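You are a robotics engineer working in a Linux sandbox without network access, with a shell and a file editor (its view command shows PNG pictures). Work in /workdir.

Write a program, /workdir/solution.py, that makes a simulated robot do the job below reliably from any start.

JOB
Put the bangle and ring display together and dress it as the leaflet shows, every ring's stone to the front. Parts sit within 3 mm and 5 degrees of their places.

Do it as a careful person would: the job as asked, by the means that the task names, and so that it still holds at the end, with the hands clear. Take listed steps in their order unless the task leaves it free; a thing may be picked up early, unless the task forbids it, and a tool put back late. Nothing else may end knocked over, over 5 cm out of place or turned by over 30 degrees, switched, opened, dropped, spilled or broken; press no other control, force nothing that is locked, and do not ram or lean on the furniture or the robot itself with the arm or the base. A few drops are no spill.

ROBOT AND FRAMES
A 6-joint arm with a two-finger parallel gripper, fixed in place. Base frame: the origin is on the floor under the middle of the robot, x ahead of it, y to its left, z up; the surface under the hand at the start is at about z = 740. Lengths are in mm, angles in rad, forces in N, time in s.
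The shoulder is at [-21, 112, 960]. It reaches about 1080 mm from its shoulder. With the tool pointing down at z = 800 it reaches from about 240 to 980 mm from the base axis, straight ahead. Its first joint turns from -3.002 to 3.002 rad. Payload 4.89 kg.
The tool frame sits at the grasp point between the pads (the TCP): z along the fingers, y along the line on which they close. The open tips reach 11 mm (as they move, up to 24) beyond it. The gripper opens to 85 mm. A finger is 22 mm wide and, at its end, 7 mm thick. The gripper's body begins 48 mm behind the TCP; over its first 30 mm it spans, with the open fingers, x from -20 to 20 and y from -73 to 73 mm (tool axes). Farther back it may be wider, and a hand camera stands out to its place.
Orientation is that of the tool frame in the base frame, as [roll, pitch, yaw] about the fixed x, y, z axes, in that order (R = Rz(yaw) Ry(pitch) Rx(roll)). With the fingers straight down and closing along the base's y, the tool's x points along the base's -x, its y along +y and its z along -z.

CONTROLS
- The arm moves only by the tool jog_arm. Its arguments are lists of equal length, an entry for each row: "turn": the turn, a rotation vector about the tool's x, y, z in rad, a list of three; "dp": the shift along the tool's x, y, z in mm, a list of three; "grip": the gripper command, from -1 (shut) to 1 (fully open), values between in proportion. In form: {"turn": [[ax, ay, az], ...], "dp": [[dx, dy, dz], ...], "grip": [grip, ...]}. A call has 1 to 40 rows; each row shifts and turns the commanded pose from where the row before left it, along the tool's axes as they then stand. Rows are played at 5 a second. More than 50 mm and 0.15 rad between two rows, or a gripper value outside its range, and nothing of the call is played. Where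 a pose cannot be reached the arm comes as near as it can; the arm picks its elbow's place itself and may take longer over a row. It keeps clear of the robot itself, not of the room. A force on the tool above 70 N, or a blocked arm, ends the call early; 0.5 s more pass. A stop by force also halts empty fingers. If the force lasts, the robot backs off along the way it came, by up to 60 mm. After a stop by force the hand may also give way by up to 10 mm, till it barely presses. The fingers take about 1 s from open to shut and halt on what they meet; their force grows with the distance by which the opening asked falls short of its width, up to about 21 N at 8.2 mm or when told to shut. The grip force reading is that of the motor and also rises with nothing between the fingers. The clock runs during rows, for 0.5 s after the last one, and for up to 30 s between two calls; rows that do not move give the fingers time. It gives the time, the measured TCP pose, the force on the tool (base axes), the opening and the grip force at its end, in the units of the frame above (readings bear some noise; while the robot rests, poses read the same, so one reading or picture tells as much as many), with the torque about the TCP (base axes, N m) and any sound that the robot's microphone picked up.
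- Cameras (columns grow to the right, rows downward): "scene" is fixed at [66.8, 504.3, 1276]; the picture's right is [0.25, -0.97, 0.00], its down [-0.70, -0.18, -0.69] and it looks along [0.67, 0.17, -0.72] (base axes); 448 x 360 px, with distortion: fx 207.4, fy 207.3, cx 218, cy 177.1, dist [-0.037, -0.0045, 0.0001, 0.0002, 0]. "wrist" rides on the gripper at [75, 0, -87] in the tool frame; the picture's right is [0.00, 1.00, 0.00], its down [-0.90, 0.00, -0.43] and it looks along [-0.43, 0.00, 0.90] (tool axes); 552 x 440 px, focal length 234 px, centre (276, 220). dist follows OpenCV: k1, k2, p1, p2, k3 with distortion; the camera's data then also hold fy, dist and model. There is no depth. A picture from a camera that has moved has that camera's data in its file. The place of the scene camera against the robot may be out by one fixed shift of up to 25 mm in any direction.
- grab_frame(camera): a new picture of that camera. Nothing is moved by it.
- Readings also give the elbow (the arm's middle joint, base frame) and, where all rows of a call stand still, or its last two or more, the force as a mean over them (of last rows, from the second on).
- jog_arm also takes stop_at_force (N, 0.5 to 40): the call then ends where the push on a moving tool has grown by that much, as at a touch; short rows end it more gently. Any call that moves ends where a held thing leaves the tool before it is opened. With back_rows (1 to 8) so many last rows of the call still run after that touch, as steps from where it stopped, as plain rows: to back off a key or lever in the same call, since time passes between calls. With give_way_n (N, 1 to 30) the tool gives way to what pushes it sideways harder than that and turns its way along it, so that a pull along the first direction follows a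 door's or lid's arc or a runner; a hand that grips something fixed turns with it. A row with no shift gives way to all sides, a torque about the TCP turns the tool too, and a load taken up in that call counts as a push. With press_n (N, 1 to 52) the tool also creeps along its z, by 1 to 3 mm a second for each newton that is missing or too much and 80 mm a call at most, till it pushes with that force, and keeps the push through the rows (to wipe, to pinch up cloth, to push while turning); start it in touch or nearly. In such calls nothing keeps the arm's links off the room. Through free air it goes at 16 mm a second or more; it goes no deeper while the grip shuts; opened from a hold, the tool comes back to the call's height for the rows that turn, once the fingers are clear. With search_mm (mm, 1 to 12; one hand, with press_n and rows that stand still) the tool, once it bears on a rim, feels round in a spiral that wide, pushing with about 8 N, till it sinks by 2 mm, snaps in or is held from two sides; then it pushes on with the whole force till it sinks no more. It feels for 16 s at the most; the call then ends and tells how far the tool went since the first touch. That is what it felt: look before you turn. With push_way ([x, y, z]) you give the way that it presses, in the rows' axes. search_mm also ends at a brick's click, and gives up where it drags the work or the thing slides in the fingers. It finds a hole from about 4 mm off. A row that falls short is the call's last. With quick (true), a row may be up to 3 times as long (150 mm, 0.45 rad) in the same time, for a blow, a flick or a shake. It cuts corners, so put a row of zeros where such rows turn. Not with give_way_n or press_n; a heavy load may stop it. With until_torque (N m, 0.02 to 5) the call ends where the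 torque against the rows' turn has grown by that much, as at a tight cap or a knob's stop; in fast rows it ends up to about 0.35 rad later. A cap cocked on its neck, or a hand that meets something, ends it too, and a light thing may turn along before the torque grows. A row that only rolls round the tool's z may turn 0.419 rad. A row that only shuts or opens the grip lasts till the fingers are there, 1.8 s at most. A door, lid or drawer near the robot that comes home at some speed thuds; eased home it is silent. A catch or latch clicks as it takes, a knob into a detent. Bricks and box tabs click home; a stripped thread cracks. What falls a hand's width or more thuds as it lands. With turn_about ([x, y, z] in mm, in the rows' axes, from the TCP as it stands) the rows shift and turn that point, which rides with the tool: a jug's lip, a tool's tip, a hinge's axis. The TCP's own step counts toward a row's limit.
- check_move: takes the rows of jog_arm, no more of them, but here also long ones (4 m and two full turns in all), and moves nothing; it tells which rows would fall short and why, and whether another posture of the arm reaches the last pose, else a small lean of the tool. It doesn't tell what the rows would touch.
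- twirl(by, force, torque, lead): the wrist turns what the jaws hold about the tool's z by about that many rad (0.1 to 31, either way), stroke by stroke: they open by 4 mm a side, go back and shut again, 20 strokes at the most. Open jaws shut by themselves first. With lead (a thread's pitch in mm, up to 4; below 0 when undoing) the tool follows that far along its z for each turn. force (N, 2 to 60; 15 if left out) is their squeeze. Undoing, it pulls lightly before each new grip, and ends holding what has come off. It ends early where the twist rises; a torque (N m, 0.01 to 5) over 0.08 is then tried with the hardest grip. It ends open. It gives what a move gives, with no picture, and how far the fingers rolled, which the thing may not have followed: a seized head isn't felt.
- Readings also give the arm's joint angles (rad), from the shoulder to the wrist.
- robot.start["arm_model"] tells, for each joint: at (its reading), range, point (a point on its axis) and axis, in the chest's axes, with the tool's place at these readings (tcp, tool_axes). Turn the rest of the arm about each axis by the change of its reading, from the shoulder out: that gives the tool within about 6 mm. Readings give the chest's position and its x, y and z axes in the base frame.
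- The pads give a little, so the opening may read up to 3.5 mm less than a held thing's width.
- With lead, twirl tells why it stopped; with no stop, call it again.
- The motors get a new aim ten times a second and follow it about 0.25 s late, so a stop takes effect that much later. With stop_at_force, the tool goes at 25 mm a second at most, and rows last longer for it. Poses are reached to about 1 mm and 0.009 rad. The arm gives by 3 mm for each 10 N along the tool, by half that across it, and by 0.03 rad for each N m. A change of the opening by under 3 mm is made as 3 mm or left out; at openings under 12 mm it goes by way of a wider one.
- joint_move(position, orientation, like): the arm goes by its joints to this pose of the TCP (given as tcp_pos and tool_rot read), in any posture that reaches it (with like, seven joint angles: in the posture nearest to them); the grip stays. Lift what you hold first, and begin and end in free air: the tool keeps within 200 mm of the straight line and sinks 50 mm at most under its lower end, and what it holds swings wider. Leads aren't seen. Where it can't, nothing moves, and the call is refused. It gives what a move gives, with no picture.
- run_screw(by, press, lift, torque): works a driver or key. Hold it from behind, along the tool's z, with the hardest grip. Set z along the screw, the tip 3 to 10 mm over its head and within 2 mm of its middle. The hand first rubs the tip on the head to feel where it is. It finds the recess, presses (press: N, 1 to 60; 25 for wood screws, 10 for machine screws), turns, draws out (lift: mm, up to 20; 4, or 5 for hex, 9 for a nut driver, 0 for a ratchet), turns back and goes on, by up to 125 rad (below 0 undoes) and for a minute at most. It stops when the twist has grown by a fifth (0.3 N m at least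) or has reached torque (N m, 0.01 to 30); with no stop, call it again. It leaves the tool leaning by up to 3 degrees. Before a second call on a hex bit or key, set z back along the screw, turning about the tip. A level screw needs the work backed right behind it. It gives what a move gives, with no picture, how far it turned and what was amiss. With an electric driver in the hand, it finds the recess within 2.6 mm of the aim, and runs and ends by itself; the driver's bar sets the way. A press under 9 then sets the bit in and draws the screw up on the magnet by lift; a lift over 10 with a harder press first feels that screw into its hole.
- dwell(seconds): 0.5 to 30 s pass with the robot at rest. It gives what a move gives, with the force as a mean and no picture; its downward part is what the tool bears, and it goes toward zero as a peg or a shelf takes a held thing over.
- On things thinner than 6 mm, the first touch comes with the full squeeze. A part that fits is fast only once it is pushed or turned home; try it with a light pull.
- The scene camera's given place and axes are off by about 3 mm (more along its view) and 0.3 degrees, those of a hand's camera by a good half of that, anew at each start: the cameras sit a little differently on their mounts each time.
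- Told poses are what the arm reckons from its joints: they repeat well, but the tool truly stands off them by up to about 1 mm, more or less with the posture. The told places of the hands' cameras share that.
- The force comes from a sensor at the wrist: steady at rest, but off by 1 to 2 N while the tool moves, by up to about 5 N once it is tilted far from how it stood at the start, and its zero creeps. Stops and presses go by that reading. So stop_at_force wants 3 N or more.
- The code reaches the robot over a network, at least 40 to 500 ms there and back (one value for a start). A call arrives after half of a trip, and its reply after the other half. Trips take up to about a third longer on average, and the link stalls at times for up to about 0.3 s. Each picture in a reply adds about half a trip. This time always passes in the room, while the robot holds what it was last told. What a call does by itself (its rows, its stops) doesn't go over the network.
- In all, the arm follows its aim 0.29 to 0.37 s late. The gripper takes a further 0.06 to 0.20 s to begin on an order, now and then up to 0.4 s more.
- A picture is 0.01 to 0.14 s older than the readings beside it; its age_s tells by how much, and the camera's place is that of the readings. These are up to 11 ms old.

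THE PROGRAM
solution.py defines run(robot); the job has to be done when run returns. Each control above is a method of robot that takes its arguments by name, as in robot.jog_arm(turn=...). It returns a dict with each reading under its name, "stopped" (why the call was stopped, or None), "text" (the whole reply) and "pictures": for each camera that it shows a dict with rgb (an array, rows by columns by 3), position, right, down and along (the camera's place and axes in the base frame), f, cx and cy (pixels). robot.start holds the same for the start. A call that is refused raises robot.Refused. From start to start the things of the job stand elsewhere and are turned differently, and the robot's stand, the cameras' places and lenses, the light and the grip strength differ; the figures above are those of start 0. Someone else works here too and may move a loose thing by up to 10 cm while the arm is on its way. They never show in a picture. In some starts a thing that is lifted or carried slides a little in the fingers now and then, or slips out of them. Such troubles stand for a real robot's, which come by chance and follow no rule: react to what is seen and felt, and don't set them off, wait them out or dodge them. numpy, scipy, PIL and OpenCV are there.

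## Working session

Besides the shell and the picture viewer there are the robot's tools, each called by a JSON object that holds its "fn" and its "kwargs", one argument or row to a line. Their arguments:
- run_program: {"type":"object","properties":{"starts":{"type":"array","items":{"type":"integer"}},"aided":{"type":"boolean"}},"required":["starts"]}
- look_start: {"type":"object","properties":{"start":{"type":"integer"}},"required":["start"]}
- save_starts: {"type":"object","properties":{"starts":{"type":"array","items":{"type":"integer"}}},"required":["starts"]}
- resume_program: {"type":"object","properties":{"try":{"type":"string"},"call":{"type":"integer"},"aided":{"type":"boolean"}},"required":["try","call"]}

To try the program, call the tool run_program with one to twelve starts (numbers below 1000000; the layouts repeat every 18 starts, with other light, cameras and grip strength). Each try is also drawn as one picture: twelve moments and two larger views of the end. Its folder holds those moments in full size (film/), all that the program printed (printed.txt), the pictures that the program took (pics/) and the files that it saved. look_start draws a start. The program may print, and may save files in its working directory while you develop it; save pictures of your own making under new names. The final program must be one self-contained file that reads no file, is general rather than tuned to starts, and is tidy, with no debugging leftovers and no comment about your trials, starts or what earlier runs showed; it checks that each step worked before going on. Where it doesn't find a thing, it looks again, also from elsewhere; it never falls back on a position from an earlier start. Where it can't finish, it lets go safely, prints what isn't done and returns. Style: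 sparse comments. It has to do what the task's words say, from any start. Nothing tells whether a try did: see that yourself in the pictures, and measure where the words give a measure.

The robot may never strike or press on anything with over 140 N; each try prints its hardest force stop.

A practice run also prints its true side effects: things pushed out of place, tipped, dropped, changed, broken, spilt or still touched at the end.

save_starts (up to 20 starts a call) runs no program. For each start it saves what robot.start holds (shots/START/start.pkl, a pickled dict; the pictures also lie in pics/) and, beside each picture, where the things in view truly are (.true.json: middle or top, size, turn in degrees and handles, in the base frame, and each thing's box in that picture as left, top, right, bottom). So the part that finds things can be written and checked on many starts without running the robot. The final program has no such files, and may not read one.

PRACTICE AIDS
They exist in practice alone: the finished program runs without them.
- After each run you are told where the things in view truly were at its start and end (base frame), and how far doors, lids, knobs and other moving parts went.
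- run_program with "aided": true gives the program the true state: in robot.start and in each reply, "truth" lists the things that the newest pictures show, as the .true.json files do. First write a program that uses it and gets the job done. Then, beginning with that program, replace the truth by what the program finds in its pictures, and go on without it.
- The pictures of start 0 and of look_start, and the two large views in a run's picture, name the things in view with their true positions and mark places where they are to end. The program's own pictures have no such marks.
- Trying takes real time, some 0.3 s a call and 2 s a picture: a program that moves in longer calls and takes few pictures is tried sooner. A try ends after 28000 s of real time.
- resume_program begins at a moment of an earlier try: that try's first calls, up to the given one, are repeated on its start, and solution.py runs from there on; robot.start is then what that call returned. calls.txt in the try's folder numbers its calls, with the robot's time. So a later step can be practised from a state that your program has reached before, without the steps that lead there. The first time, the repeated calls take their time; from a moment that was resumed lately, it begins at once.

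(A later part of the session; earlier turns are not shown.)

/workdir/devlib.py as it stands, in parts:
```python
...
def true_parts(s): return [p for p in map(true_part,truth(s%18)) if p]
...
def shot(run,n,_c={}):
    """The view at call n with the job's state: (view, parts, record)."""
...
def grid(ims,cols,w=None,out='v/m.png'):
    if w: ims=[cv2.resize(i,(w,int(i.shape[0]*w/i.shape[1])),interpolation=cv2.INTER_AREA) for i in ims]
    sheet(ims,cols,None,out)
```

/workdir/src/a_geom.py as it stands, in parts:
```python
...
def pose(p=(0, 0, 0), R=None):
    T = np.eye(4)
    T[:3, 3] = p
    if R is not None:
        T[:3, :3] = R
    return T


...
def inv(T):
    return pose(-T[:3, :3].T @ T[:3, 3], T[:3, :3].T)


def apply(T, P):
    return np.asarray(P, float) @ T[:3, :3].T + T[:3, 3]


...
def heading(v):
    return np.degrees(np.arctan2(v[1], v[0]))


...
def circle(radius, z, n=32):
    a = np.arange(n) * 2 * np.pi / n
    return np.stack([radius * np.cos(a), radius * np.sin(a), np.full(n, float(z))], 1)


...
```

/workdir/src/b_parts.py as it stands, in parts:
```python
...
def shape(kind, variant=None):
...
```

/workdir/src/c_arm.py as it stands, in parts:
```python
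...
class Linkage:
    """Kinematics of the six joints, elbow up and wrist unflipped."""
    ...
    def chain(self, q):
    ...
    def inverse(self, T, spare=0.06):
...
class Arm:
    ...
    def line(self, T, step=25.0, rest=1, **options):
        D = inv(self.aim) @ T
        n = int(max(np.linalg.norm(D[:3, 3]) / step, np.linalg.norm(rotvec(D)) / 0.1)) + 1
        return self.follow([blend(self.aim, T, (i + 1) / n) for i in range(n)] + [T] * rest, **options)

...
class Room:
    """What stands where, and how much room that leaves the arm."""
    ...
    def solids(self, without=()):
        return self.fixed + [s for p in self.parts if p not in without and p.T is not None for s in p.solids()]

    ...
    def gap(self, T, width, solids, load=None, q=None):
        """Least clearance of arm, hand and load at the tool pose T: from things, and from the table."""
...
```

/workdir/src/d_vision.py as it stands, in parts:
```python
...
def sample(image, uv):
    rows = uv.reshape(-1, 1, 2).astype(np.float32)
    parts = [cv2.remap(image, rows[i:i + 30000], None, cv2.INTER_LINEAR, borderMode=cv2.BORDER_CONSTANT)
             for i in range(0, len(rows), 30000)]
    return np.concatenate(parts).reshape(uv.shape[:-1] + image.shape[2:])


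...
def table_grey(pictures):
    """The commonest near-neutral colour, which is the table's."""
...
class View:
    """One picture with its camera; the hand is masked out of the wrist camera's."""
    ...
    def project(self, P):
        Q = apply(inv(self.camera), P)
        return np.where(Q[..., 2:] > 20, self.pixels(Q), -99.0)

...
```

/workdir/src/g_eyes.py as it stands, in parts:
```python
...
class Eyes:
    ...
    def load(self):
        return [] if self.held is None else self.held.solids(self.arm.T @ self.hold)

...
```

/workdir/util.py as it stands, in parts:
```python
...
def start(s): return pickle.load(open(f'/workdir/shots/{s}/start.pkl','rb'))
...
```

{"fn": "run_program", "kwargs": {
  "starts": [4,5,1],
  "aided": true
}}

```text
start 4: the program ran to its end; ended at 1229 s after 593 calls; force stops 0; side effects: none; picture: runs/019_start4/film.png
truly, at the start (base frame, mm): display board middle [533.0, -547.0, 761.0], turned -132.0 degrees; square post middle [756.0, -402.0, 754.0], turned -76.0 degrees; bangle bar middle [916.0, -514.0, 763.0], turned 52.0 degrees; jade bangle middle [455.0, -792.0, 747.0], turned -122.0 degrees; gilt bangle middle [299.0, -816.0, 747.0], turned -124.0 degrees; carnelian bangle middle [403.0, -910.0, 747.0], turned -134.0 degrees; lapis bangle middle [364.0, -731.0, 747.0], turned -129.0 degrees; short ring cone middle [634.0, -286.0, 766.0], turned 98.0 degrees; orange enamel ring middle [196.0, -694.0, 744.0], turned -77.0 degrees; medium ring cone middle [425.0, -344.0, 774.0], turned -59.0 degrees; blue enamel ring middle [313.0, -577.0, 744.0], turned 164.0 degrees; tall ring cone middle [868.0, -245.0, 782.0], turned 64.0 degrees; purple enamel ring middle [582.0, -702.0, 744.0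], turned 63.0 degrees; medium ring cone middle [738.0, -280.0, 774.0], turned -4.0 degrees; green enamel ring middle [290.0, -644.0, 744.0], turned -177.0 degrees; short ring cone middle [448.0, -418.0, 766.0], turned -99.0 degrees
truly, at the end (base frame, mm): display board middle [530.0, -544.0, 761.0], turned -131.0 degrees; square post middle [567.0, -577.0, 830.0], turned -131.0 degrees; bangle bar middle [567.0, -577.0, 913.0], turned 49.0 degrees; jade bangle middle [629.0, -506.0, 902.0], turned -41.0 degrees; gilt bangle middle [603.0, -537.0, 902.0], turned -41.0 degrees; carnelian bangle middle [531.0, -618.0, 902.0], turned 139.0 degrees; lapis bangle middle [503.0, -651.0, 903.0], turned 138.0 degrees; short ring cone middle [568.0, -429.0, 796.0], turned 115.0 degrees; orange enamel ring middle [565.0, -427.0, 804.0], turned -130.0 degrees; medium ring cone middle [530.0, -471.0, 804.0], turned 154.0 degrees; blue enamel ring middle [528.0, -468.0, 810.0], turned -132.0 degrees; tall ring cone middle [493.0, -513.0, 812.0], turned 8.0 degrees; purple enamel ring middle [491.0, -510.0, 817.0], turned -132.0 degrees; medium ring cone middle [456.0, -555.0, 804.0], turned -106.0 degrees; green enamel ring middle [454.0, -552.0, 810.0], turned -133.0 degrees; short ring cone middle [419.0, -597.0, 796.0], turned 69.0 degrees
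gilt bangle: the arm was stopped: stopped in row 40: the held thing left the tool; the commanded pose is now the measured one
purple ring: the hand was stopped: stopped in row 6: the held thing left the tool; the commanded pose is now the measured one
done 1228.9

start 5: the program ran to its end; ended at 1073 s after 527 calls; force stops 0; side effects: none; picture: runs/019_start5/film.png
truly, at the start (base frame, mm): display board middle [292.0, 414.0, 761.0], turned 56.0 degrees; square post middle [119.0, 717.0, 754.0], turned 65.0 degrees; bangle bar middle [471.0, 692.0, 763.0], turned 12.0 degrees; jade bangle middle [644.0, 455.0, 747.0], turned -60.0 degrees; gilt bangle middle [608.0, 277.0, 747.0], turned -132.0 degrees; carnelian bangle middle [728.0, 304.0, 747.0], turned -66.0 degrees; lapis bangle middle [562.0, 377.0, 747.0], turned -45.0 degrees; short ring cone middle [72.0, 477.0, 766.0], turned 166.0 degrees; orange enamel ring middle [494.0, 98.0, 744.0], turned -9.0 degrees; medium ring cone middle [115.0, 554.0, 774.0], turned 52.0 degrees; blue enamel ring middle [435.0, 261.0, 744.0], turned -46.0 degrees; tall ring cone middle [53.0, 681.0, 782.0], turned 45.0 degrees; purple enamel ring middle [482.0, 398.0, 744.0], turned 27.0 degrees; medium ring cone middle [246.0, 581.0, 774.0], turned 107.0 degrees; green enamel ring middle [499.0, 336.0, 744.0], turned -156.0 degrees; short ring cone middle [194.0, 527.0, 766.0], turned 20.0 degrees
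truly, at the end (base frame, mm): display board middle [289.0, 413.0, 761.0], turned 55.0 degrees; square post middle [248.0, 442.0, 830.0], turned -35.0 degrees; bangle bar middle [248.0, 441.0, 913.0], turned -125.0 degrees; jade bangle middle [193.0, 361.0, 902.0], turned 146.0 degrees; gilt bangle middle [217.0, 397.0, 902.0], turned -35.0 degrees; carnelian bangle middle [279.0, 486.0, 903.0], turned 146.0 degrees; lapis bangle middle [302.0, 520.0, 903.0], turned 146.0 degrees; short ring cone middle [265.0, 293.0, 796.0], turned 168.0 degrees; orange enamel ring middle [268.0, 292.0, 804.0], turned 55.0 degrees; medium ring cone middle [361.0, 431.0, 804.0], turned -101.0 degrees; blue enamel ring middle [300.0, 337.0, 810.0], turned 55.0 degrees; tall ring cone middle [329.0, 386.0, 812.0], turned -168.0 degrees; purple enamel ring middle [331.0, 384.0, 816.0], turned 56.0 degrees; medium ring cone middle [297.0, 339.0, 804.0], turned 10.0 degrees; green enamel ring middle [364.0, 429.0, 810.0], turned 56.0 degrees; short ring cone middle [392.0, 478.0, 796.0], turned -61.0 degrees
short cone: the arm was stopped: stopped in row 5: the held thing left the tool; the commanded pose is now the measured one
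done 1072.7

start 1: the program ran to its end; ended at 254 s after 109 calls; force stops 0; side effects: none; picture: runs/019_start1/film.png
truly, at the start (base frame, mm): display board middle [377.0, 512.0, 761.0], turned -45.0 degrees; square post middle [294.0, 810.0, 754.0], turned 29.0 degrees; bangle bar middle [484.0, 788.0, 763.0], turned 136.0 degrees; jade bangle middle [622.0, 489.0, 747.0], turned -50.0 degrees; gilt bangle middle [663.0, 298.0, 747.0], turned -22.0 degrees; carnelian bangle middle [733.0, 408.0, 747.0], turned -48.0 degrees; lapis bangle middle [556.0, 379.0, 747.0], turned -37.0 degrees; short ring cone middle [163.0, 591.0, 766.0], turned -69.0 degrees; orange enamel ring middle [448.0, 172.0, 744.0], turned 128.0 degrees; medium ring cone middle [437.0, 721.0, 774.0], turned 37.0 degrees; blue enamel ring middle [344.0, 288.0, 744.0], turned 36.0 degrees; tall ring cone middle [186.0, 782.0, 782.0], turned -114.0 degrees; purple enamel ring middle [546.0, 611.0, 744.0], turned -78.0 degrees; medium ring cone middle [210.0, 658.0, 774.0], turned -41.0 degrees; green enamel ring middle [512.0, 270.0, 744.0], turned -41.0 degrees; short ring cone middle [235.0, 428.0, 766.0], turned 49.0 degrees
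truly, at the end (base frame, mm): display board middle [377.0, 512.0, 761.0], turned -45.0 degrees; bangle bar middle [412.0, 548.0, 913.0], turned 135.0 degrees; jade bangle middle [622.0, 489.0, 747.0], turned -50.0 degrees; gilt bangle middle [663.0, 298.0, 747.0], turned -22.0 degrees; carnelian bangle middle [733.0, 408.0, 747.0], turned -48.0 degrees; lapis bangle middle [556.0, 379.0, 747.0], turned -37.0 degrees; short ring cone middle [163.0, 591.0, 766.0], turned -69.0 degrees; orange enamel ring middle [448.0, 172.0, 744.0], turned 128.0 degrees; medium ring cone middle [437.0, 721.0, 774.0], turned 37.0 degrees; blue enamel ring middle [344.0, 288.0, 744.0], turned 36.0 degrees; tall ring cone middle [186.0, 782.0, 782.0], turned -114.0 degrees; purple enamel ring middle [546.0, 611.0, 744.0], turned -78.0 degrees; medium ring cone middle [210.0, 658.0, 774.0], turned -41.0 degrees; green enamel ring middle [512.0, 270.0, 744.0], turned -41.0 degrees; short ring cone middle [235.0, 428.0, 766.0], turned 49.0 degrees; pink enamel ring middle [566.0, 203.0, 744.0], turned -54.0 degrees
gilt bangle: the arm was stopped: stopped in row 16: the arm was blocked (forearm on something outside); the commanded pose is now the measured one
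gilt bangle: the arm was stopped: stopped in row 4: the arm was blocked (forearm on something outside); the commanded pose is now the measured one
gilt bangle: the arm was stopped: stopped in row 4: the arm was blocked (forearm on something outside); the commanded pose is now the measured one
gilt bangle: the arm was stopped: stopped in row 3: the arm was blocked (forearm on something outside); the commanded pose is now the measured one
gilt bangle: the arm was stopped: stopped in row 4: the arm was blocked (forearm on something outside); the commanded pose is now the measured one
gilt bangle: the arm was stopped: stopped in row 4: the arm was blocked (forearm on something outside); the commanded pose is now the measured one
gilt bangle: the arm was stopped: stopped in row 4: the arm was blocked (forearm on something outside); the commanded pose is now the measured one
gilt bangle: the arm was stopped: stopped in row 3: the arm was blocked (forearm on something outside); the commanded pose is now the measured one
gilt bangle: the arm was stopped: stopped in row 4: the arm was blocked (forearm on something outside); the commanded pose is now the measured one
gilt bangle: the arm was stopped: stopped in row 4: the arm was blocked (forearm on something outside); the commanded pose is now the measured one
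gilt bangle: the arm was stopped: stopped in row 4: the arm was blocked (forearm on something outside); the commanded pose is now the measured one
gilt bangle: the arm was stopped: stopped in row 4: the arm was blocked (forearm on something outside); the commanded pose is now the measured one
gilt bangle: the arm was stopped: stopped in row 4: the arm was blocked (forearm on something outside); the commanded pose is now the measured one
gilt bangle: the arm was stopped: stopped in row 3: the arm was blocked (forearm on something outside); the commanded pose is now the measured one
Stopping: the gilt bangle could not be put in its place.
Not done: gilt bangle, red bangle, green bangle, blue bangle, short cone, medium cone, tall cone, medium cone, short cone, orange ring, blue ring, purple ring, green ring, pink ring
```

```bash
cd /workdir && python brief.py 019 | cut -c1-420 | head -90
```

```text
== 019_start1 Not done: gilt bangle, red bangle, green bangle, blue bangle, short cone, medium cone, tall cone, me
  #93 REPLY 94 time_s: 225.1 | tcp_pos: [692.9, 305.4, 809.3] | tool_rot: [3.14, -0.761, 2.904] | force: [0.2, 1.2, -0.3] | torque: [-0.06, 0.05, 0.03] | width: 85.3 | grip_for
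  #93 TROUBLE gilt bangle the arm was stopped: stopped in row 16: the arm was blocked (forearm on something outside); the commanded pose is now the measured one
  #93 REPLY 95 time_s: 227.4 | tcp_pos: [689.8, 305.9, 805.8] | tool_rot: [3.142, -0.777, 2.895] | force: [0.3, 0.7, 0.0] | torque: [-0.02, 0.04, -0.02] | width: 85.3 | grip_fo
  #93 TROUBLE gilt bangle the arm was stopped: stopped in row 4: the arm was blocked (forearm on something outside); the commanded pose is now the measured one
  #93 REPLY 96 time_s: 228.8 | tcp_pos: [696.0, 297.7, 804.9] | tool_rot: [3.14, -0.778, 2.894] | force: [-0.4, 1.8, -0.1] | torque: [-0.15, -0.02, 0.09] | width: 85.3 | grip_f
  #93 TROUBLE gilt bangle the arm was stopped: stopped in row 4: the arm was blocked (forearm on something outside); the commanded pose is now the measured one
  #93 REPLY 97 time_s: 231.0 | tcp_pos: [689.6, 305.3, 803.1] | tool_rot: [-3.14, -0.78, 2.896] | force: [-0.4, 0.8, -0.1] | torque: [-0.03, -0.03, 0.0] | width: 85.3 | grip_fo
  #93 TROUBLE gilt bangle the arm was stopped: stopped in row 3: the arm was blocked (forearm on something outside); the commanded pose is now the measured one
  #93 REPLY 98 time_s: 232.4 | tcp_pos: [696.4, 297.7, 803.4] | tool_rot: [-3.14, -0.778, 2.89] | force: [-0.2, 1.0, -0.7] | torque: [-0.06, 0.05, 0.02] | width: 85.3 | grip_fo
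  #93 TROUBLE gilt bangle the arm was stopped: stopped in row 4: the arm was blocked (forearm on something outside); the commanded pose is now the measured one
  #93 REPLY 99 time_s: 234.5 | tcp_pos: [689.0, 305.8, 802.4] | tool_rot: [-3.136, -0.778, 2.892] | force: [0.0, 1.2, -0.2] | torque: [-0.06, 0.02, 0.04] | width: 85.3 | grip_f
  #93 TROUBLE gilt bangle the arm was stopped: stopped in row 4: the arm was blocked (forearm on something outside); the commanded pose is now the measured one
  #93 REPLY 100 time_s: 235.9 | tcp_pos: [696.2, 297.4, 802.8] | tool_rot: [-3.138, -0.778, 2.887] | force: [0.5, 0.8, -0.4] | torque: [-0.03, 0.09, 0.01] | width: 85.3 | grip_
  #93 TROUBLE gilt bangle the arm was stopped: stopped in row 4: the arm was blocked (forearm on something outside); the commanded pose is now the measured one
  #93 REPLY 101 time_s: 238.0 | tcp_pos: [688.3, 305.5, 801.3] | tool_rot: [-3.136, -0.784, 2.89] | force: [0.1, 0.9, -0.2] | torque: [-0.04, 0.01, 0.0] | width: 85.3 | grip_fo
  #93 TROUBLE gilt bangle the arm was stopped: stopped in row 3: the arm was blocked (forearm on something outside); the commanded pose is now the measured one
  #93 REPLY 102 time_s: 240.3 | tcp_pos: [686.9, 305.7, 801.5] | tool_rot: [-3.133, -0.785, 2.888] | force: [0.3, 1.6, 0.3] | torque: [-0.11, 0.0, 0.07] | width: 85.3 | grip_fo
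  #93 TROUBLE gilt bangle the arm was stopped: stopped in row 4: the arm was blocked (forearm on something outside); the commanded pose is now the measured one
  #93 REPLY 103 time_s: 242.6 | tcp_pos: [687.7, 305.1, 801.2] | tool_rot: [-3.129, -0.787, 2.887] | force: [0.3, 0.3, 0.1] | torque: [0.03, 0.02, -0.04] | width: 85.3 | grip_f
  #93 TROUBLE gilt bangle the arm was stopped: stopped in row 4: the arm was blocked (forearm on something outside); the commanded pose is now the measured one
  #93 REPLY 104 time_s: 244.9 | tcp_pos: [687.2, 305.2, 801.2] | tool_rot: [-3.131, -0.787, 2.887] | force: [-0.3, 1.8, -0.5] | torque: [-0.12, 0.03, 0.08] | width: 85.3 | grip
  #93 TROUBLE gilt bangle the arm was stopped: stopped in row 4: the arm was blocked (forearm on something outside); the commanded pose is now the measured one
  #93 REPLY 105 time_s: 247.2 | tcp_pos: [686.9, 305.3, 800.6] | tool_rot: [-3.13, -0.787, 2.882] | force: [-0.5, 1.6, 0.3] | torque: [-0.13, -0.08, 0.07] | width: 85.3 | grip_
  #93 TROUBLE gilt bangle the arm was stopped: stopped in row 4: the arm was blocked (forearm on something outside); the commanded pose is now the measured one
  #93 REPLY 106 time_s: 248.7 | tcp_pos: [695.5, 298.1, 801.9] | tool_rot: [-3.136, -0.786, 2.894] | force: [1.1, 1.1, -0.3] | torque: [-0.06, 0.12, 0.04] | width: 85.3 | grip_
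  #93 TROUBLE gilt bangle the arm was stopped: stopped in row 4: the arm was blocked (forearm on something outside); the commanded pose is now the measured one
  #93 REPLY 107 time_s: 250.8 | tcp_pos: [687.9, 306.6, 800.8] | tool_rot: [-3.136, -0.787, 2.892] | force: [-0.1, 1.2, 0.0] | torque: [-0.08, -0.01, 0.03] | width: 85.3 | grip
  #93 TROUBLE gilt bangle the arm was stopped: stopped in row 3: the arm was blocked (forearm on something outside); the commanded pose is now the measured one
  #93 FINAL board [0.06 -1.08] pop(-0.7 0.2 0.0 y0 t0) bab(-0.7 0.2 0.0 y0 t0) gib(407.6 0.9 -155.5 y23 t0) reb(271.3 128.2 -155.5 y-3 t0) grb(286.5 107.0 -155.5 y-5 t0) blb(123.6 -17.5 -155.5 y8 t0) shc(71.0 -111.8 -30.0 t0) mec(-49.4 238.2 -30.0 t0) tac(-326.0 103.9 -30.0 t0) mec(-277.3 33.2 -30.0 t0) shc(-319.2 -47.5 -30.0 t0) orr(402.6 -138.3 -60.0 y173 t0) blr(191.1 -129.8 -66.4 y81 t0) pur(49.5 241.4 -72.8 y-33
  picks 16 {'stand': 0, 'search': 0}
== 019_start4 done 1228.9
  #57 HELD post [2.45 -1.71 2.17] [1.64 -1.22 2.58] 90
  #82 take bar -60.0 24 23.7
  #93 hold bar w 43.5 1 [0.44 0.85] [-0.25 1.1 1.34] [0. 0.68 0. ]
  #131 REPLY 132 time_s: 312.8 | tcp_pos: [714.8, -459.5, 982.8] | tool_rot: [-3.054, 0.677, 0.967] | force: [0.2, 0.7, 2.3] | torque: [0.08, -0.14, 0.14] | width: 53.7 | grip_f
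  #131 TROUBLE gilt bangle the arm was stopped: stopped in row 40: the held thing left the tool; the commanded pose is now the measured one
  #136 FIND gilt bangle [707.88 -468.69 978.3 ]
  #152 HELD gilt bangle [2.17 -1.17 2.21] [1.67 -0.55 2.8 ] 180
  #239 MISS green bangle [-9.08 0.13 0.09] 9.1 2.3
  #267 HELD blue bangle [1.83 -0.92 1.78] [2.76 -0.67 2.09] 0
  #407 FIND orange ring None
  #460 take purple ring 13.5 24 23.9
  #483 REPLY 487 time_s: 1045.7 | tcp_pos: [329.6, -539.1, 790.1] | tool_rot: [-3.14, 0.007, 2.402] | force: [0.1, 0.0, 1.3] | torque: [0.0, 0.03, -0.01] | width: 0.0 | grip_for
  #483 TROUBLE purple ring the hand was stopped: stopped in row 6: the held thing left the tool; the commanded pose is now the measured one
  #491 FIND purple ring [329.75 -539.28 768.8 ]
  #554 MISS pink ring [-0.63 0.27 0.91] 1.0 2.7
  #587 MISS purple ring [-0.66 0.21 0.36] 0.8 2.8
  #591 MISS pink ring [-0.16 0.18 1.19] 0.9 2.6
  #591 FINAL board [2.97 -0.52] pop(0.6 -0.4 0.0 y0 t0) bab(0.6 -0.4 0.0 y0 t0) gib(0.8 0.5 -0.5 y0 t90) reb(1.2 -0.7 -0.5 y0 t90) grb(3.4 -0.2 -0.5 y0 t90) blb(1.5 -0.2 0.5 y-1 t90) shc(0.3 1.2 0.0 t0) mec(0.9 0.1 0.0 t0) tac(0.9 -0.3 0.0 t0) mec(0.9 -0.6 0.0 t0) shc(0.8 -1.0 0.0 t0) orr(0.7 1.6 0.0 y1 t1) blr(-0.0 0.5 -0.4 y-1 t1) pur(-0.1 0.2 0.2 y-1 t0) grr(-0.1 -0.2 -0.4 y-2 t0)
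  picks 25 {'stand': 2, 'search': 5}
== 019_start5 done 1072.7
  #85 HELD bar [-1.17 0.14 1.86] [-0.54 0.3 3.58] 0
  #200 HELD green bangle [-5.59 0.04 3.88] [-5.67 0.35 3.78] 90
  #209 MISS green bangle [-7.83 -0.06 0.09] 7.8 1.7
  #219 HELD green bangle [-2.21 0.05 1.57] [-2.59 0.2 1.6 ] 92
  #240 hold blue bangle w 74.4 1 [0.48 0.75] [2.63 1.07 -3.41] [0.75 -5.99 0.67]
  #240 HELD blue bangle [-2.5 -1.14 3.39] [0.26 -0.09 -0.61] 90
  #248 MISS blue bangle [3.41 -0.1 0.09] 3.4 1.4
  #277 REPLY 278 time_s: 603.1 | tcp_pos: [73.7, 495.8, 920.4] | tool_rot: [-3.138, -0.489, -1.311] | force: [-0.4, -0.2, 0.6] | torque: [0.06, -0.09, 0.05] | width: 0.0 | grip_
  #277 TROUBLE short cone the arm was stopped: stopped in row 5: the held thing left the tool; the commanded pose is now the measured one
  #282 FIND short cone [75.26 490.47 893.2 ]
  #521 MISS purple ring [0.22 -0.77 -0.76] 1.1 2.6
  #525 FINAL board [-0.99 -0.16] pop(0.2 0.2 0.0 y0 t0) bab(-0.6 -0.4 0.0 y0 t0) gib(-0.4 -0.2 -0.5 y0 t90) reb(0.1 0.1 0.5 y1 t90) grb(-0.7 -1.2 -0.5 y1 t90) blb(-1.9 0.7 0.5 y1 t90) shc(-0.1 -1.2 0.0 t0) mec(-0.0 -1.0 0.0 t0) tac(0.8 -0.3 0.0 t0) mec(0.0 -0.7 0.0 t0) shc(0.3 0.9 0.0 t0) orr(0.8 -0.3 0.0 y0 t0) blr(0.1 -0.7 -0.4 y0 t0) pur(0.3 0.9 -0.8 y1 t0) grr(0.1 -0.4 -0.4 y1 t0)
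  picks 21 {'stand': 2, 'search': 7}
```

View /workdir/runs/019_start1/film.png

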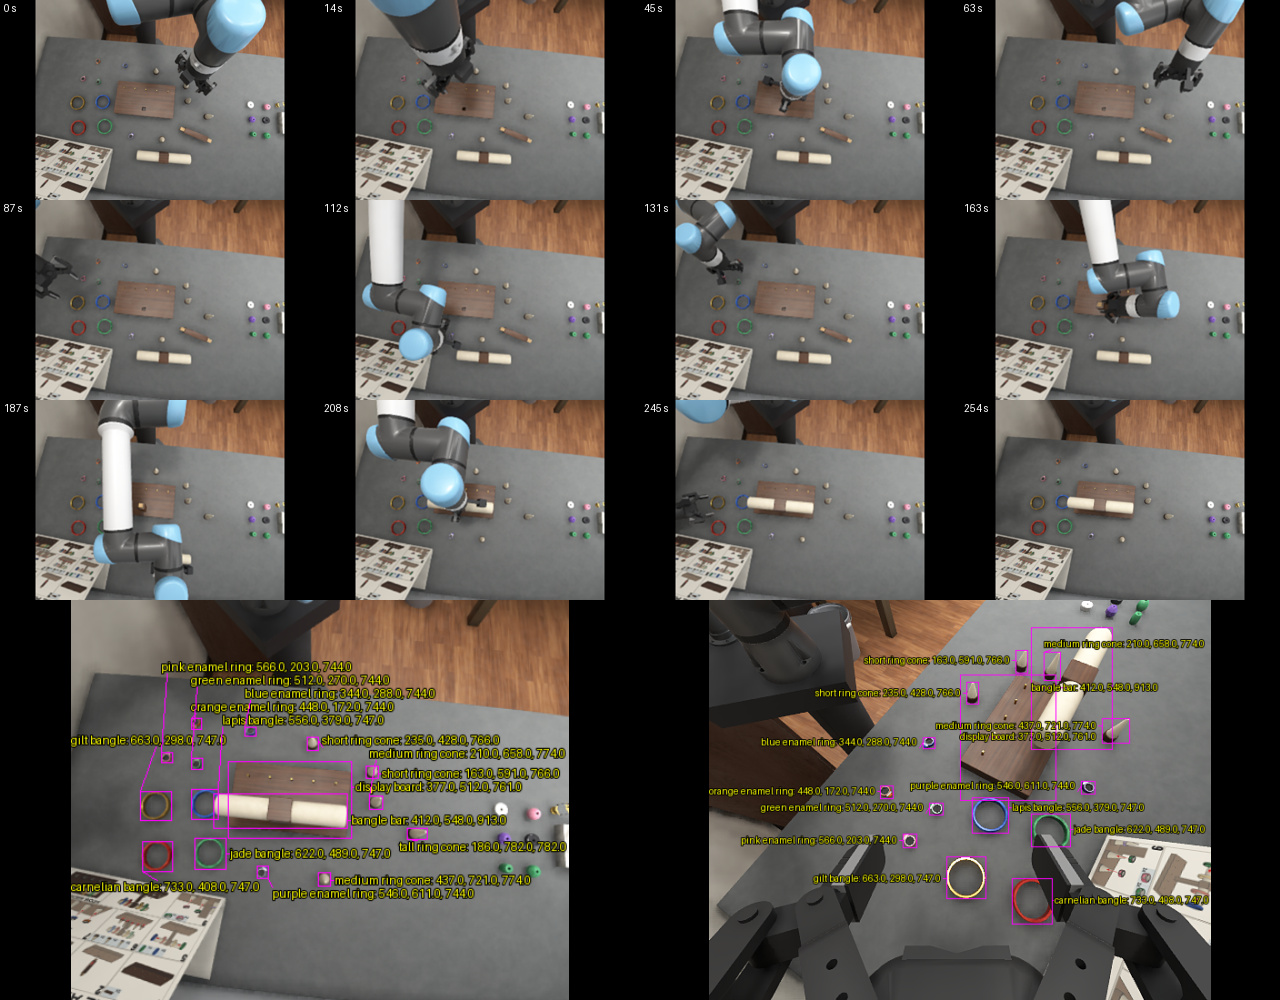

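```bash
cd /workdir && ls runs/019_start1 runs/019_start1/film | head -40; sed -n 90,97p runs/019_start1/calls.txt | cut -c1-300; cat devlib.py
```

```text
runs/019_start1:
calls.txt
film
film.png
log.txt
pics
printed.txt
shots.pkl
solution.py

runs/019_start1/film:
00_0s.png
01_14s.png
02_45s.png
03_63s.png
04_87s.png
05_112s.png
06_131s.png
07_163s.png
08_187s.png
09_208s.png
10_245s.png
11_254s.png
90 216.3 s jog_arm
91 216.4 s grab_frame
92 219.9 s jog_arm
93 220.0 s grab_frame
94 225.1 s jog_arm
95 227.4 s jog_arm
96 228.8 s jog_arm
97 231.0 s jog_arm
from util import *
import glob,re,os,time
for f in sorted(glob.glob('/workdir/src/*.py')): exec(compile(open(f).read(),f,'exec'))
NAMES={'jade':'green','gilt':'gilt','carnelian':'red','lapis':'blue'}
def true_part(t):
    n=t['name'];c=t['centre'];y=t['yaw']
    if n=='display board': return Part('board',None,flat(c[0],c[1],y))
    if n=='square post': return Part('post',None,flat(c[0],c[1],y,14)@spin(X,90))
    if n=='bangle bar': return Part('bar',None,flat(c[0],c[1],y,23))
    if n.endswith(' bangle'): return Part('bangle',NAMES[n.split()[0]],flat(c[0],c[1],y,7.5))
    if n.endswith('cone'): return Part('cone',n.split()[0],flat(c[0],c[1],y))
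    if n.endswith('enamel ring'): return Part('ring',n.split()[0],flat(c[0],c[1],y,4.5)@shift(y=3.9))
def true_parts(s): return [p for p in map(true_part,truth(s%18)) if p]
def pics(run,cam='wrist'): return [load(f) for f in sorted(glob.glob(f'/workdir/runs/{run}/pics/*{cam}.png'))]
MOUNT=pose((75,0,-87),Rotation.from_matrix(np.array([[0,1,0],[-0.9026,0,-0.4305],[-0.4305,0,0.9026]]).T).as_matrix())
def views_of(ps,width=85,grey=None,mount=None):
    grey=table_grey(ps[:5]) if grey is None else grey
    out=[]
    for p in ps:
        C=pose(p['position'],Rotation.from_matrix(np.array([p['right'],p['down'],p['along']]).T).as_matrix())
        out.append(View(p,grey,C@inv(MOUNT if mount is None else mount),width))
    return out
def mount_of(s):
    d=start(s);p=d['pictures']['wrist']
    return inv(pose(d['tcp_pos'],Rotation.from_euler('xyz',d['tool_rot']).as_matrix()))@pose(p['position'],Rotation.from_matrix(np.array([p['right'],p['down'],p['along']]).T).as_matrix())
def draw(view,items,k=3,others=(),masked=True):
    im=cv2.resize(view.rgb[:,:,::-1].astype(np.uint8),None,fx=k,fy=k,interpolation=cv2.INTER_CUBIC)
    for solids,T in items:
        C=inv(view.camera)@T
        for s,P,N in outline(view,solids,C,others):
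            uv=view.pixels(apply(C,P)); o,w=edges(view,s.colour,uv,N,2)
            for q,oo,ww in zip(uv,o,w):
                cv2.circle(im,tuple(np.round((q+.5)*k-.5).astype(int).tolist()),1,(0,255,0) if ww>.4 and abs(oo)<1.2 else (0,0,255),-1 if k>2 else 0)
    return im
def log(*a): print(*a)
def montage(run,idx=None,cols=5,f=.6,out='v/m.png'):
    fs=sorted(glob.glob(f'/workdir/runs/{run}/pics/*wrist.png'))
    fs=fs if idx is None else [fs[i] for i in idx]
    t=[]
    for x in fs:
        im=cv2.resize(cv2.imread(x),None,fx=f,fy=f,interpolation=cv2.INTER_AREA if f<1 else cv2.INTER_CUBIC); cv2.putText(im,os.path.basename(x)[:-10],(3,14),0,.5,(0,255,255),1); t.append(im)
    while len(t)%cols: t.append(t[0]*0)
    cv2.imwrite('/workdir/'+out,np.vstack([np.hstack(t[i:i+cols]) for i in range(0,len(t),cols)]))
def replay(run):
    s=int(run.split('start')[1]); ps=pics(run); grey=table_grey(ps[1:5]); V=views_of(ps,85,grey,mount_of(s%18) if s<18 else None)
    parts=true_parts(s); b=parts[0]
    mv=lambda x:b.T@nudge(np.array([x[0],x[1],0,0,0,x[2]]))
    x=solve(lambda x:[(v,b.shape,inv(v.told@nudge(x[3:]))@mv(x)) for v in V[1:9]],(10,10,10,2.5,2.5,2.5,.25,.25,.25),(5,3,2,2),[q for p in parts[1:] for q in p.solids()])
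    for v in V: v.camera=v.told@nudge(x[3:])
    b.T=mv(x)
    return V,parts
def crop(v,P,r,k,items=None,others=()):
    uv=v.project(P[None])[0]; im=draw(v,items or [],k,others); im=cv2.copyMakeBorder(im,r*k,r*k,r*k,r*k,0)
    x,y=(uv*k).astype(int)+r*k
    return im[y-r*k:y+r*k,x-r*k:x+r*k]
def sheet(tiles,cols,size=None,out='v/m.png'):
    if size: tiles=[cv2.resize(t,(size,size),interpolation=cv2.INTER_AREA) for t in tiles]
    tiles=list(tiles)
    while len(tiles)%cols: tiles.append(tiles[0]*0)
    cv2.imwrite('/workdir/'+out,np.vstack([np.hstack(tiles[i:i+cols]) for i in range(0,len(tiles),cols)]))
import pickle
def shot(run,n,_c={}):
    """The view at call n with the job's state: (view, parts, record)."""
    if run not in _c: _c[run]=pickle.load(open(f'/workdir/runs/{run}/shots.pkl','rb'))
    r=_c[run][n]; p=load(sorted(glob.glob(f'/workdir/runs/{run}/pics/*_wrist.png'),key=lambda f:int(os.path.basename(f).split('_')[0]))[1+sorted(_c[run]).index(n)])
    last=_c[run][max(_c[run])]
    v=View(p,last['grey'],r['tool'],r['width']); v.camera=v.told@last['fix']
    parts=[Part(k) for k in ('leaflet','board','post','bar')]+[Part('bangle',c) for s in BANGLE_STEPS for c in s]+[Part('cone',s,pin=i) for i,s in enumerate(CONE_ROW)]+[Part('ring',c,pin=i) for i,c in enumerate(RING_ROW)]
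    for q,(T,m) in zip(parts,r['parts']): q.T,q.mounted=T,m
    if r['held'] is not None: parts[r['held']].T=r['tool']@r['hold']
    return v,parts,r
def shots(run): return sorted(pickle.load(open(f'/workdir/runs/{run}/shots.pkl','rb')))
def overlay(run,n,k=2,only=None):
    v,ps,r=shot(run,n); ps=[p for p in ps[1:] if p.T is not None]
    im=cv2.resize(v.rgb[:,:,::-1].astype(np.uint8),None,fx=k,fy=k,interpolation=cv2.INTER_CUBIC)
    for p in ps:
        C=inv(v.camera)@p.T
        for s,P,N in outline(v,p.shape,C,[x for q in ps if q is not p for x in q.solids()]):
            uv=v.pixels(apply(C,P)); o,w=edges(v,s.colour,uv,N,2)
            for q,oo,ww in zip(uv,o,w): cv2.circle(im,tuple(np.round((q+.5)*k-.5).astype(int).tolist()),1,(0,255,0) if ww>.4 and abs(oo)<1.2 else (0,0,255),-1 if k>2 else 0)
    cv2.putText(im,str(n),(5,20),0,.7,(0,255,255),2)
    return im
def grid(ims,cols,w=None,out='v/m.png'):
    if w: ims=[cv2.resize(i,(w,int(i.shape[0]*w/i.shape[1])),interpolation=cv2.INTER_AREA) for i in ims]
    sheet(ims,cols,None,out)
```

```bash
cd /workdir && cat > /tmp/a.py <<'E'
from devlib import *
np.set_printoptions(suppress=True,precision=2,linewidth=200)
run='019_start1'
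v,parts,r=shot(run,93)
L=Linkage(start(1))
room=Room(L); room.parts=parts
T=pose([692.9,305.4,809.3],Rotation.from_euler('xyz',[3.14,-0.761,2.904]).as_matrix())
q=L.inverse(T); print(q, L.chain(q)[3:])
print('leaflet',parts[0].T)
if parts[0].T is not None:
    print(apply(parts[0].T@parts[0].shape[0].at,parts[0].shape[0].corners))
    for k in L.chain(q)[3:]: print(apply(inv(parts[0].T),k))
print(room.gap(T,85,room.solids()))
print(room.ground.reshape(-1,2))
print(r['tool'],L.inverse(r['tool']))
print([k for k in start(1)])
E
python /tmp/a.py 2>&1 | tail -40 || true; grep -n "REPLY 94" runs/019_start1/log.txt | cut -c1-400
```

```text
[0.16 1.08 0.77 1.13 1.3  0.3 ] (array([ 430.68,   60.6 , 1158.77]), array([ 802.46,  121.38, 1050.48]), array([855.05, 265.74, 984.58]))
leaflet [[  0.65   0.76   0.   796.58]
 [ -0.76   0.65   0.   444.33]
 [  0.     0.     1.   740.  ]
 [  0.     0.     0.     1.  ]]
[[ 659.96  605.79  740.  ]
 [ 774.21  702.46 1003.46]
 [ 661.29  606.91  739.01]
 [ 775.54  703.59 1002.47]
 [ 933.2   282.88  740.  ]
 [1047.45  379.56 1003.46]
 [ 934.53  284.    739.01]
 [1048.78  380.68 1002.47]]
[  56.57 -527.2   418.77]
[ 250.33 -204.13  310.48]
[174.1  -70.73 244.58]
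(np.float64(38.850551609059686), np.float64(53.691201741074906))
Traceback (most recent call last):
  File "/tmp/a.py", line 14, in <module>
    print(room.ground.reshape(-1,2))
          ^^^^^^^^^^^^^^^^^^^
AttributeError: 'NoneType' object has no attribute 'reshape'
101:   REPLY 94 time_s: 225.1 | tcp_pos: [692.9, 305.4, 809.3] | tool_rot: [3.14, -0.761, 2.904] | force: [0.2, 1.2, -0.3] | torque: [-0.06, 0.05, 0.03] | width: 85.3 | grip_force: 0.2 | joint angles: [0.162, 1.084, 0.0, 0.766, 1.131, 1.299, 0.297] | elbow: [429.9, 66.8, 1159.0] | joints allow
```

View /workdir/runs/019_start1/film/10_245s.png

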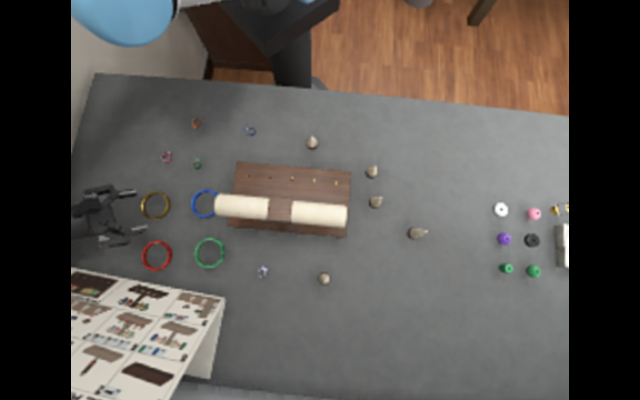

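```bash
cd /workdir && cat t_plan.py; cat util.py; ls shots | head -30; ls *.pkl *.py
```

```text
"""Dry run of the planning on true layouts with an ideal robot."""
from devlib import *
import sys,devlib
np.set_printoptions(suppress=True,linewidth=200,precision=1)
VERB='-v' in sys.argv
MER=[]
def _log(*a):
    if a[0]=='pick': MER.append('%s:%d'%(a[1].kind[:2],a[2]))
    if a[0] in('TROUBLE',) and len(MER)<30 or VERB and a[0]=='pick': print(*a)
devlib.log=_log
class Ideal:
    Refused=ValueError
    def __init__(s,n):
        s.start=start(n); s.L=Linkage(s.start); s.T=pose(s.start['tcp_pos'],Rotation.from_euler('xyz',s.start['tool_rot']).as_matrix()); s.t=0; s.w=85.; s.job=None
    def jog_arm(s,turn,dp,grip,**o):
        for a,d in zip(turn,dp):
            assert np.linalg.norm(a)<=0.15 and np.linalg.norm(d)<=50,(a,d)
            s.T=s.T@pose(d,Rotation.from_rotvec(a).as_matrix()); s.t+=max(.2,np.linalg.norm(d)/25 if 'stop_at_force' in o else 0)
            if s.L.inverse(s.T,-0.01) is None: print('UNREACHABLE',s.T[:3,3])
        s.t+=.9
        if 'stop_at_force' in o and s.job.held is not None and o['stop_at_force'] in(6,15,25) and sys._getframe(3).f_code.co_name=='push':
            s.T=shift(z=sys._getframe(3).f_locals['T'][2,3]-s.T[2,3])@s.T
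        q=np.zeros(7); q[s.L.joints]=s.L.inverse(s.T,-1)
        w=(grip[-1]+1)*42.5
        if w<1: w=sys._getframe(3).f_locals.get('grasp',s.job.grasp).span if sys._getframe(3).f_code.co_name=='pick' else s.job.grasp.span
        return {'tcp_pos':s.T[:3,3],'tool_rot':Rotation.from_matrix(s.T[:3,:3]).as_euler('xyz'),'joint angles':q,'width':w,'force':[0,0,0],'stopped':None,'text':''}
    def check_move(s,**k): s.job.notes.append('chk'); return {'text':''}
class Blind:
    def __init__(s,T): s.tool=T
    def masking(s,x): return s
_det=Route.detour
def _d(s):
    t=time.time(); p=_det(s); MER.append('[det %s %.1fs]'%(p and len(p),time.time()-t)); return p
Route.detour=_d
class Dry(Job):
    def look(s,T=None):
        if T is not None: s.go(T)
        s.robot.t+=.4; return Blind(s.arm.T)
    def feel_hold(s,v,fresh=0): pass
    def rate(s,p,T,*a): return 0,T
    def sight(s,*a): return True
    def align(s,*a,**k): return np.eye(4)
    def miss(s,part,views,needed):
        if not views: print('NO VIEW',part); return None
        ray=unit(part.T[:3,3]-apply(views[0].tool,s.arm.mount[:3,3])); r=s.board.T[:3,:3].T@ray
        s.notes.append('%d/%d'%(angle(ray,-Z),(heading(r)+90)%360-180)); return np.array([apart(part.T,s.board.T@home(part))*(part.kind=='bangle'),0])
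    def set_down(s,g): s.notes.append('RELOC '+str(s.held)); Job.set_down(s,g)
    def survey(s):
        ps=true_parts(s.n); s.board.T=ps[0].T if ps[0].kind=='board' else None
        for q in s.kit:
            c=[p for p in ps if (p.kind,p.variant)==(q.kind,q.variant)]
            if c: q.T=c[0].T; ps.remove(c[0])
        s.leaflet.T=LEAF.get(s.n)
        s.room.mark_ground()
        miss=[q for q in s.kit if q.T is None]
        class C:
            xy=np.stack(np.meshgrid(s.board.T[0,3]+np.arange(-620,621,5),s.board.T[1,3]+np.arange(-620,621,5)),-1)
            def cells(c,P): return (P[:,:2]-c.xy[0,0])/5
        s.chart=C(); s.bare=np.full(C.xy.shape[:2],99,np.float32)
        for q in miss:
            q.T=None; sp=s.free_spots(q); q.T=sp[len(sp)//2]
LEAF=pickle.load(open('leaf.pkl','rb'))
if __name__=='__main__':
    for n in [int(a) for a in sys.argv[1:] if a!='-v']:
        t0=time.time(); R=Ideal(n); J=R.job=Dry(R); J.n=n; J.notes=[]
        try: J.build(); res='ok'
        except Trouble as e: res='FAIL '+str(e)
        print(n,res,'robot %.0f cpu %.0f'%(R.t,time.time()-t0),[x for x in J.notes if 'RELOC' in x],J.notes.count('chk'),' '.join(m for m in MER if '[' in m or int(m[3:])<11),flush=True); MER.clear()
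import pickle, json, numpy as np, cv2
def ray(p,u,v):
    if p.get('dist') is not None:
        K=np.array([[p['f'],0,p['cx']],[0,p.get('fy',p['f']),p['cy']],[0,0,1.]])
        x,y=cv2.undistortPoints(np.array([[[u,v]]],float),K,np.array(p['dist'],float))[0,0]
    else: x,y=(u-p['cx'])/p['f'],(v-p['cy'])/p['f']
    return np.array(p['right'])*x+np.array(p['down'])*y+np.array(p['along'])
def onz(p,u,v,z=740):
    r=ray(p,u,v); o=np.array(p['position']); return o+r*(z-o[2])/r[2]
def load(path):
    p=json.load(open(path.replace('.png','.json')))
    for k in ('position','right','down','along'): p[k]=np.array(p[k])
    p['rgb']=cv2.imread(path)[:,:,::-1].copy()
    return p
def start(s): return pickle.load(open(f'/workdir/shots/{s}/start.pkl','rb'))
def truth(s):
    T={}
    for c in ['scene','wrist']:
        for t in json.load(open(f'/workdir/shots/{s}/pics/000_{c}.true.json'))['things']:
            T[(t['name'],tuple(t['centre']))]=t
    return list(T.values())
def proj(p,P):
    P=np.asarray(P,float)-p['position'];z=P@p['along']
    return np.stack([P@p['right']/z*p['f']+p['cx'],P@p['down']/z*p['f']+p['cy']],-1)
def ortho(p,c,yaw,z,w,h,s,grid=10):
    a,b=np.meshgrid(np.arange(-w/2,w/2,1/s),np.arange(h/2,-h/2,-1/s))
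    y=np.radians(yaw)
    P=np.stack([c[0]+a*np.cos(y)-b*np.sin(y),c[1]+a*np.sin(y)+b*np.cos(y),a*0+z],-1)
    uv=proj(p,P).astype('f')
    im=cv2.remap(p['rgb'],uv[...,0],uv[...,1],cv2.INTER_CUBIC)[:,:,::-1].copy()
    if grid:
        for x in np.arange(-(w//2//grid)*grid,w/2,grid):
            for yy in np.arange(-(h//2//grid)*grid,h/2,grid):
                cv2.circle(im,(int(round((x+w/2)*s)),int(round((h/2-yy)*s))),1,(0,255,255) if x==0 or yy==0 else (255,0,255),-1)
    return im
0
1
10
11
12
13
14
15
16
17
2
3
4
5
6
7
8
9
base.py
brief.py
devlib.py
ed.py
h_aided.py
h_full.py
h_log.py
h_rings.py
h_s2.py
h_survey.py
held.py
leaf.pkl
mkresume.py
mont.py
rect.py
solution.py
t_al.py
t_al2.py
t_cal.py
t_cal2.py
t_cal3.py
t_cal4.py
t_col.py
t_dim.py
t_find.py
t_find2.py
t_fit.py
t_hand.py
t_hold.py
t_kin.py
t_leaf.py
t_map.py
t_plan.py
t_ring.py
t_ring2.py
t_round.py
t_round2.py
t_show.py
t_surv.py
t_v1.py
util.py
```

```bash
cd /workdir && cat > /tmp/a.py <<'E'
from devlib import *
np.set_printoptions(suppress=True,precision=0,linewidth=200)
LEAF=pickle.load(open('leaf.pkl','rb'))
tiles=[]
for n in range(18):
    b=true_parts(n)[0]; F=LEAF.get(n); B=b.T
    s=start(n); v=View(s['pictures']['scene'],table_grey([s['pictures']['scene']]))
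    k=4.0
    gx,gy=np.meshgrid(np.arange(-800,900,k),np.arange(600,-900,-k))
    P=apply(B,np.stack([gx,gy,gx*0],-1))
    im=sample(v.rgb,v.project(P))[:,:,::-1].astype(np.uint8).copy()
    px=lambda p:(int((p[0]+800)/k),int((600-p[1])/k))
    rb=apply(inv(B),(60,0,740)); cv2.circle(im,px(rb),8,(0,0,255),2)
    if F is not None:
        l=inv(B)@F; cv2.line(im,px(apply(l,(-211,0,0))),px(apply(l,(211,0,0))),(0,255,0),1)
        print(n,'robot',rb[:2],'leaf',l[:2,3],round(heading(l[:3,0])),'robot in leaf',apply(inv(F),(60,0,740))[:2])
    else: print(n,'robot',rb[:2])
    cv2.putText(im,str(n),(5,20),0,.7,(0,255,255),2); tiles.append(im)
grid(tiles,5,340)
E
python /tmp/a.py
```

```text
0 robot [506. 158.] leaf [-315.  387.] 93 robot in leaf [-270. -808.]
1 robot [ 138. -586.] leaf [335. 239.] -4 robot in leaf [-137. -837.]
2 robot [ 164. -515.] leaf [278. 284.] 3 robot in leaf [-161. -791.]
3 robot [  54. -568.] leaf [340. 225.] -4 robot in leaf [-235. -810.]
4 robot [ -90. -718.] leaf [175. 230.] -6 robot in leaf [-165. -970.]
5 robot [-473.  -39.] leaf [ 277. -335.] -99 robot in leaf [-178. -787.]
6 robot [ 131. -615.] leaf [381. 184.] -3 robot in leaf [-201. -813.]
7 robot [-448. -145.] leaf [ 401. -240.] -87 robot in leaf [-146. -842.]
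8 robot [-706.  -97.]
9 robot [ 233. -547.] leaf [363. 214.] 4 robot in leaf [-182. -749.]
10 robot [432. -60.] leaf [-310.  420.] 81 robot in leaf [-354. -810.]
11 robot [-181.  591.] leaf [-513. -258.] 171 robot in leaf [-194. -891.]
12 robot [ 19. 751.] leaf [-277. -215.] -175 robot in leaf [-381. -936.]
13 robot [607.  38.] leaf [-321.  280.] 88 robot in leaf [-206. -937.]
14 robot [ 580. -128.]
15 robot [  93. -614.]
16 robot [-378. -309.] leaf [424. -95.] -64 robot in leaf [-165. -813.]
17 robot [ 294. -607.] leaf [251. 210.] -5 robot in leaf [ 116. -810.]
```

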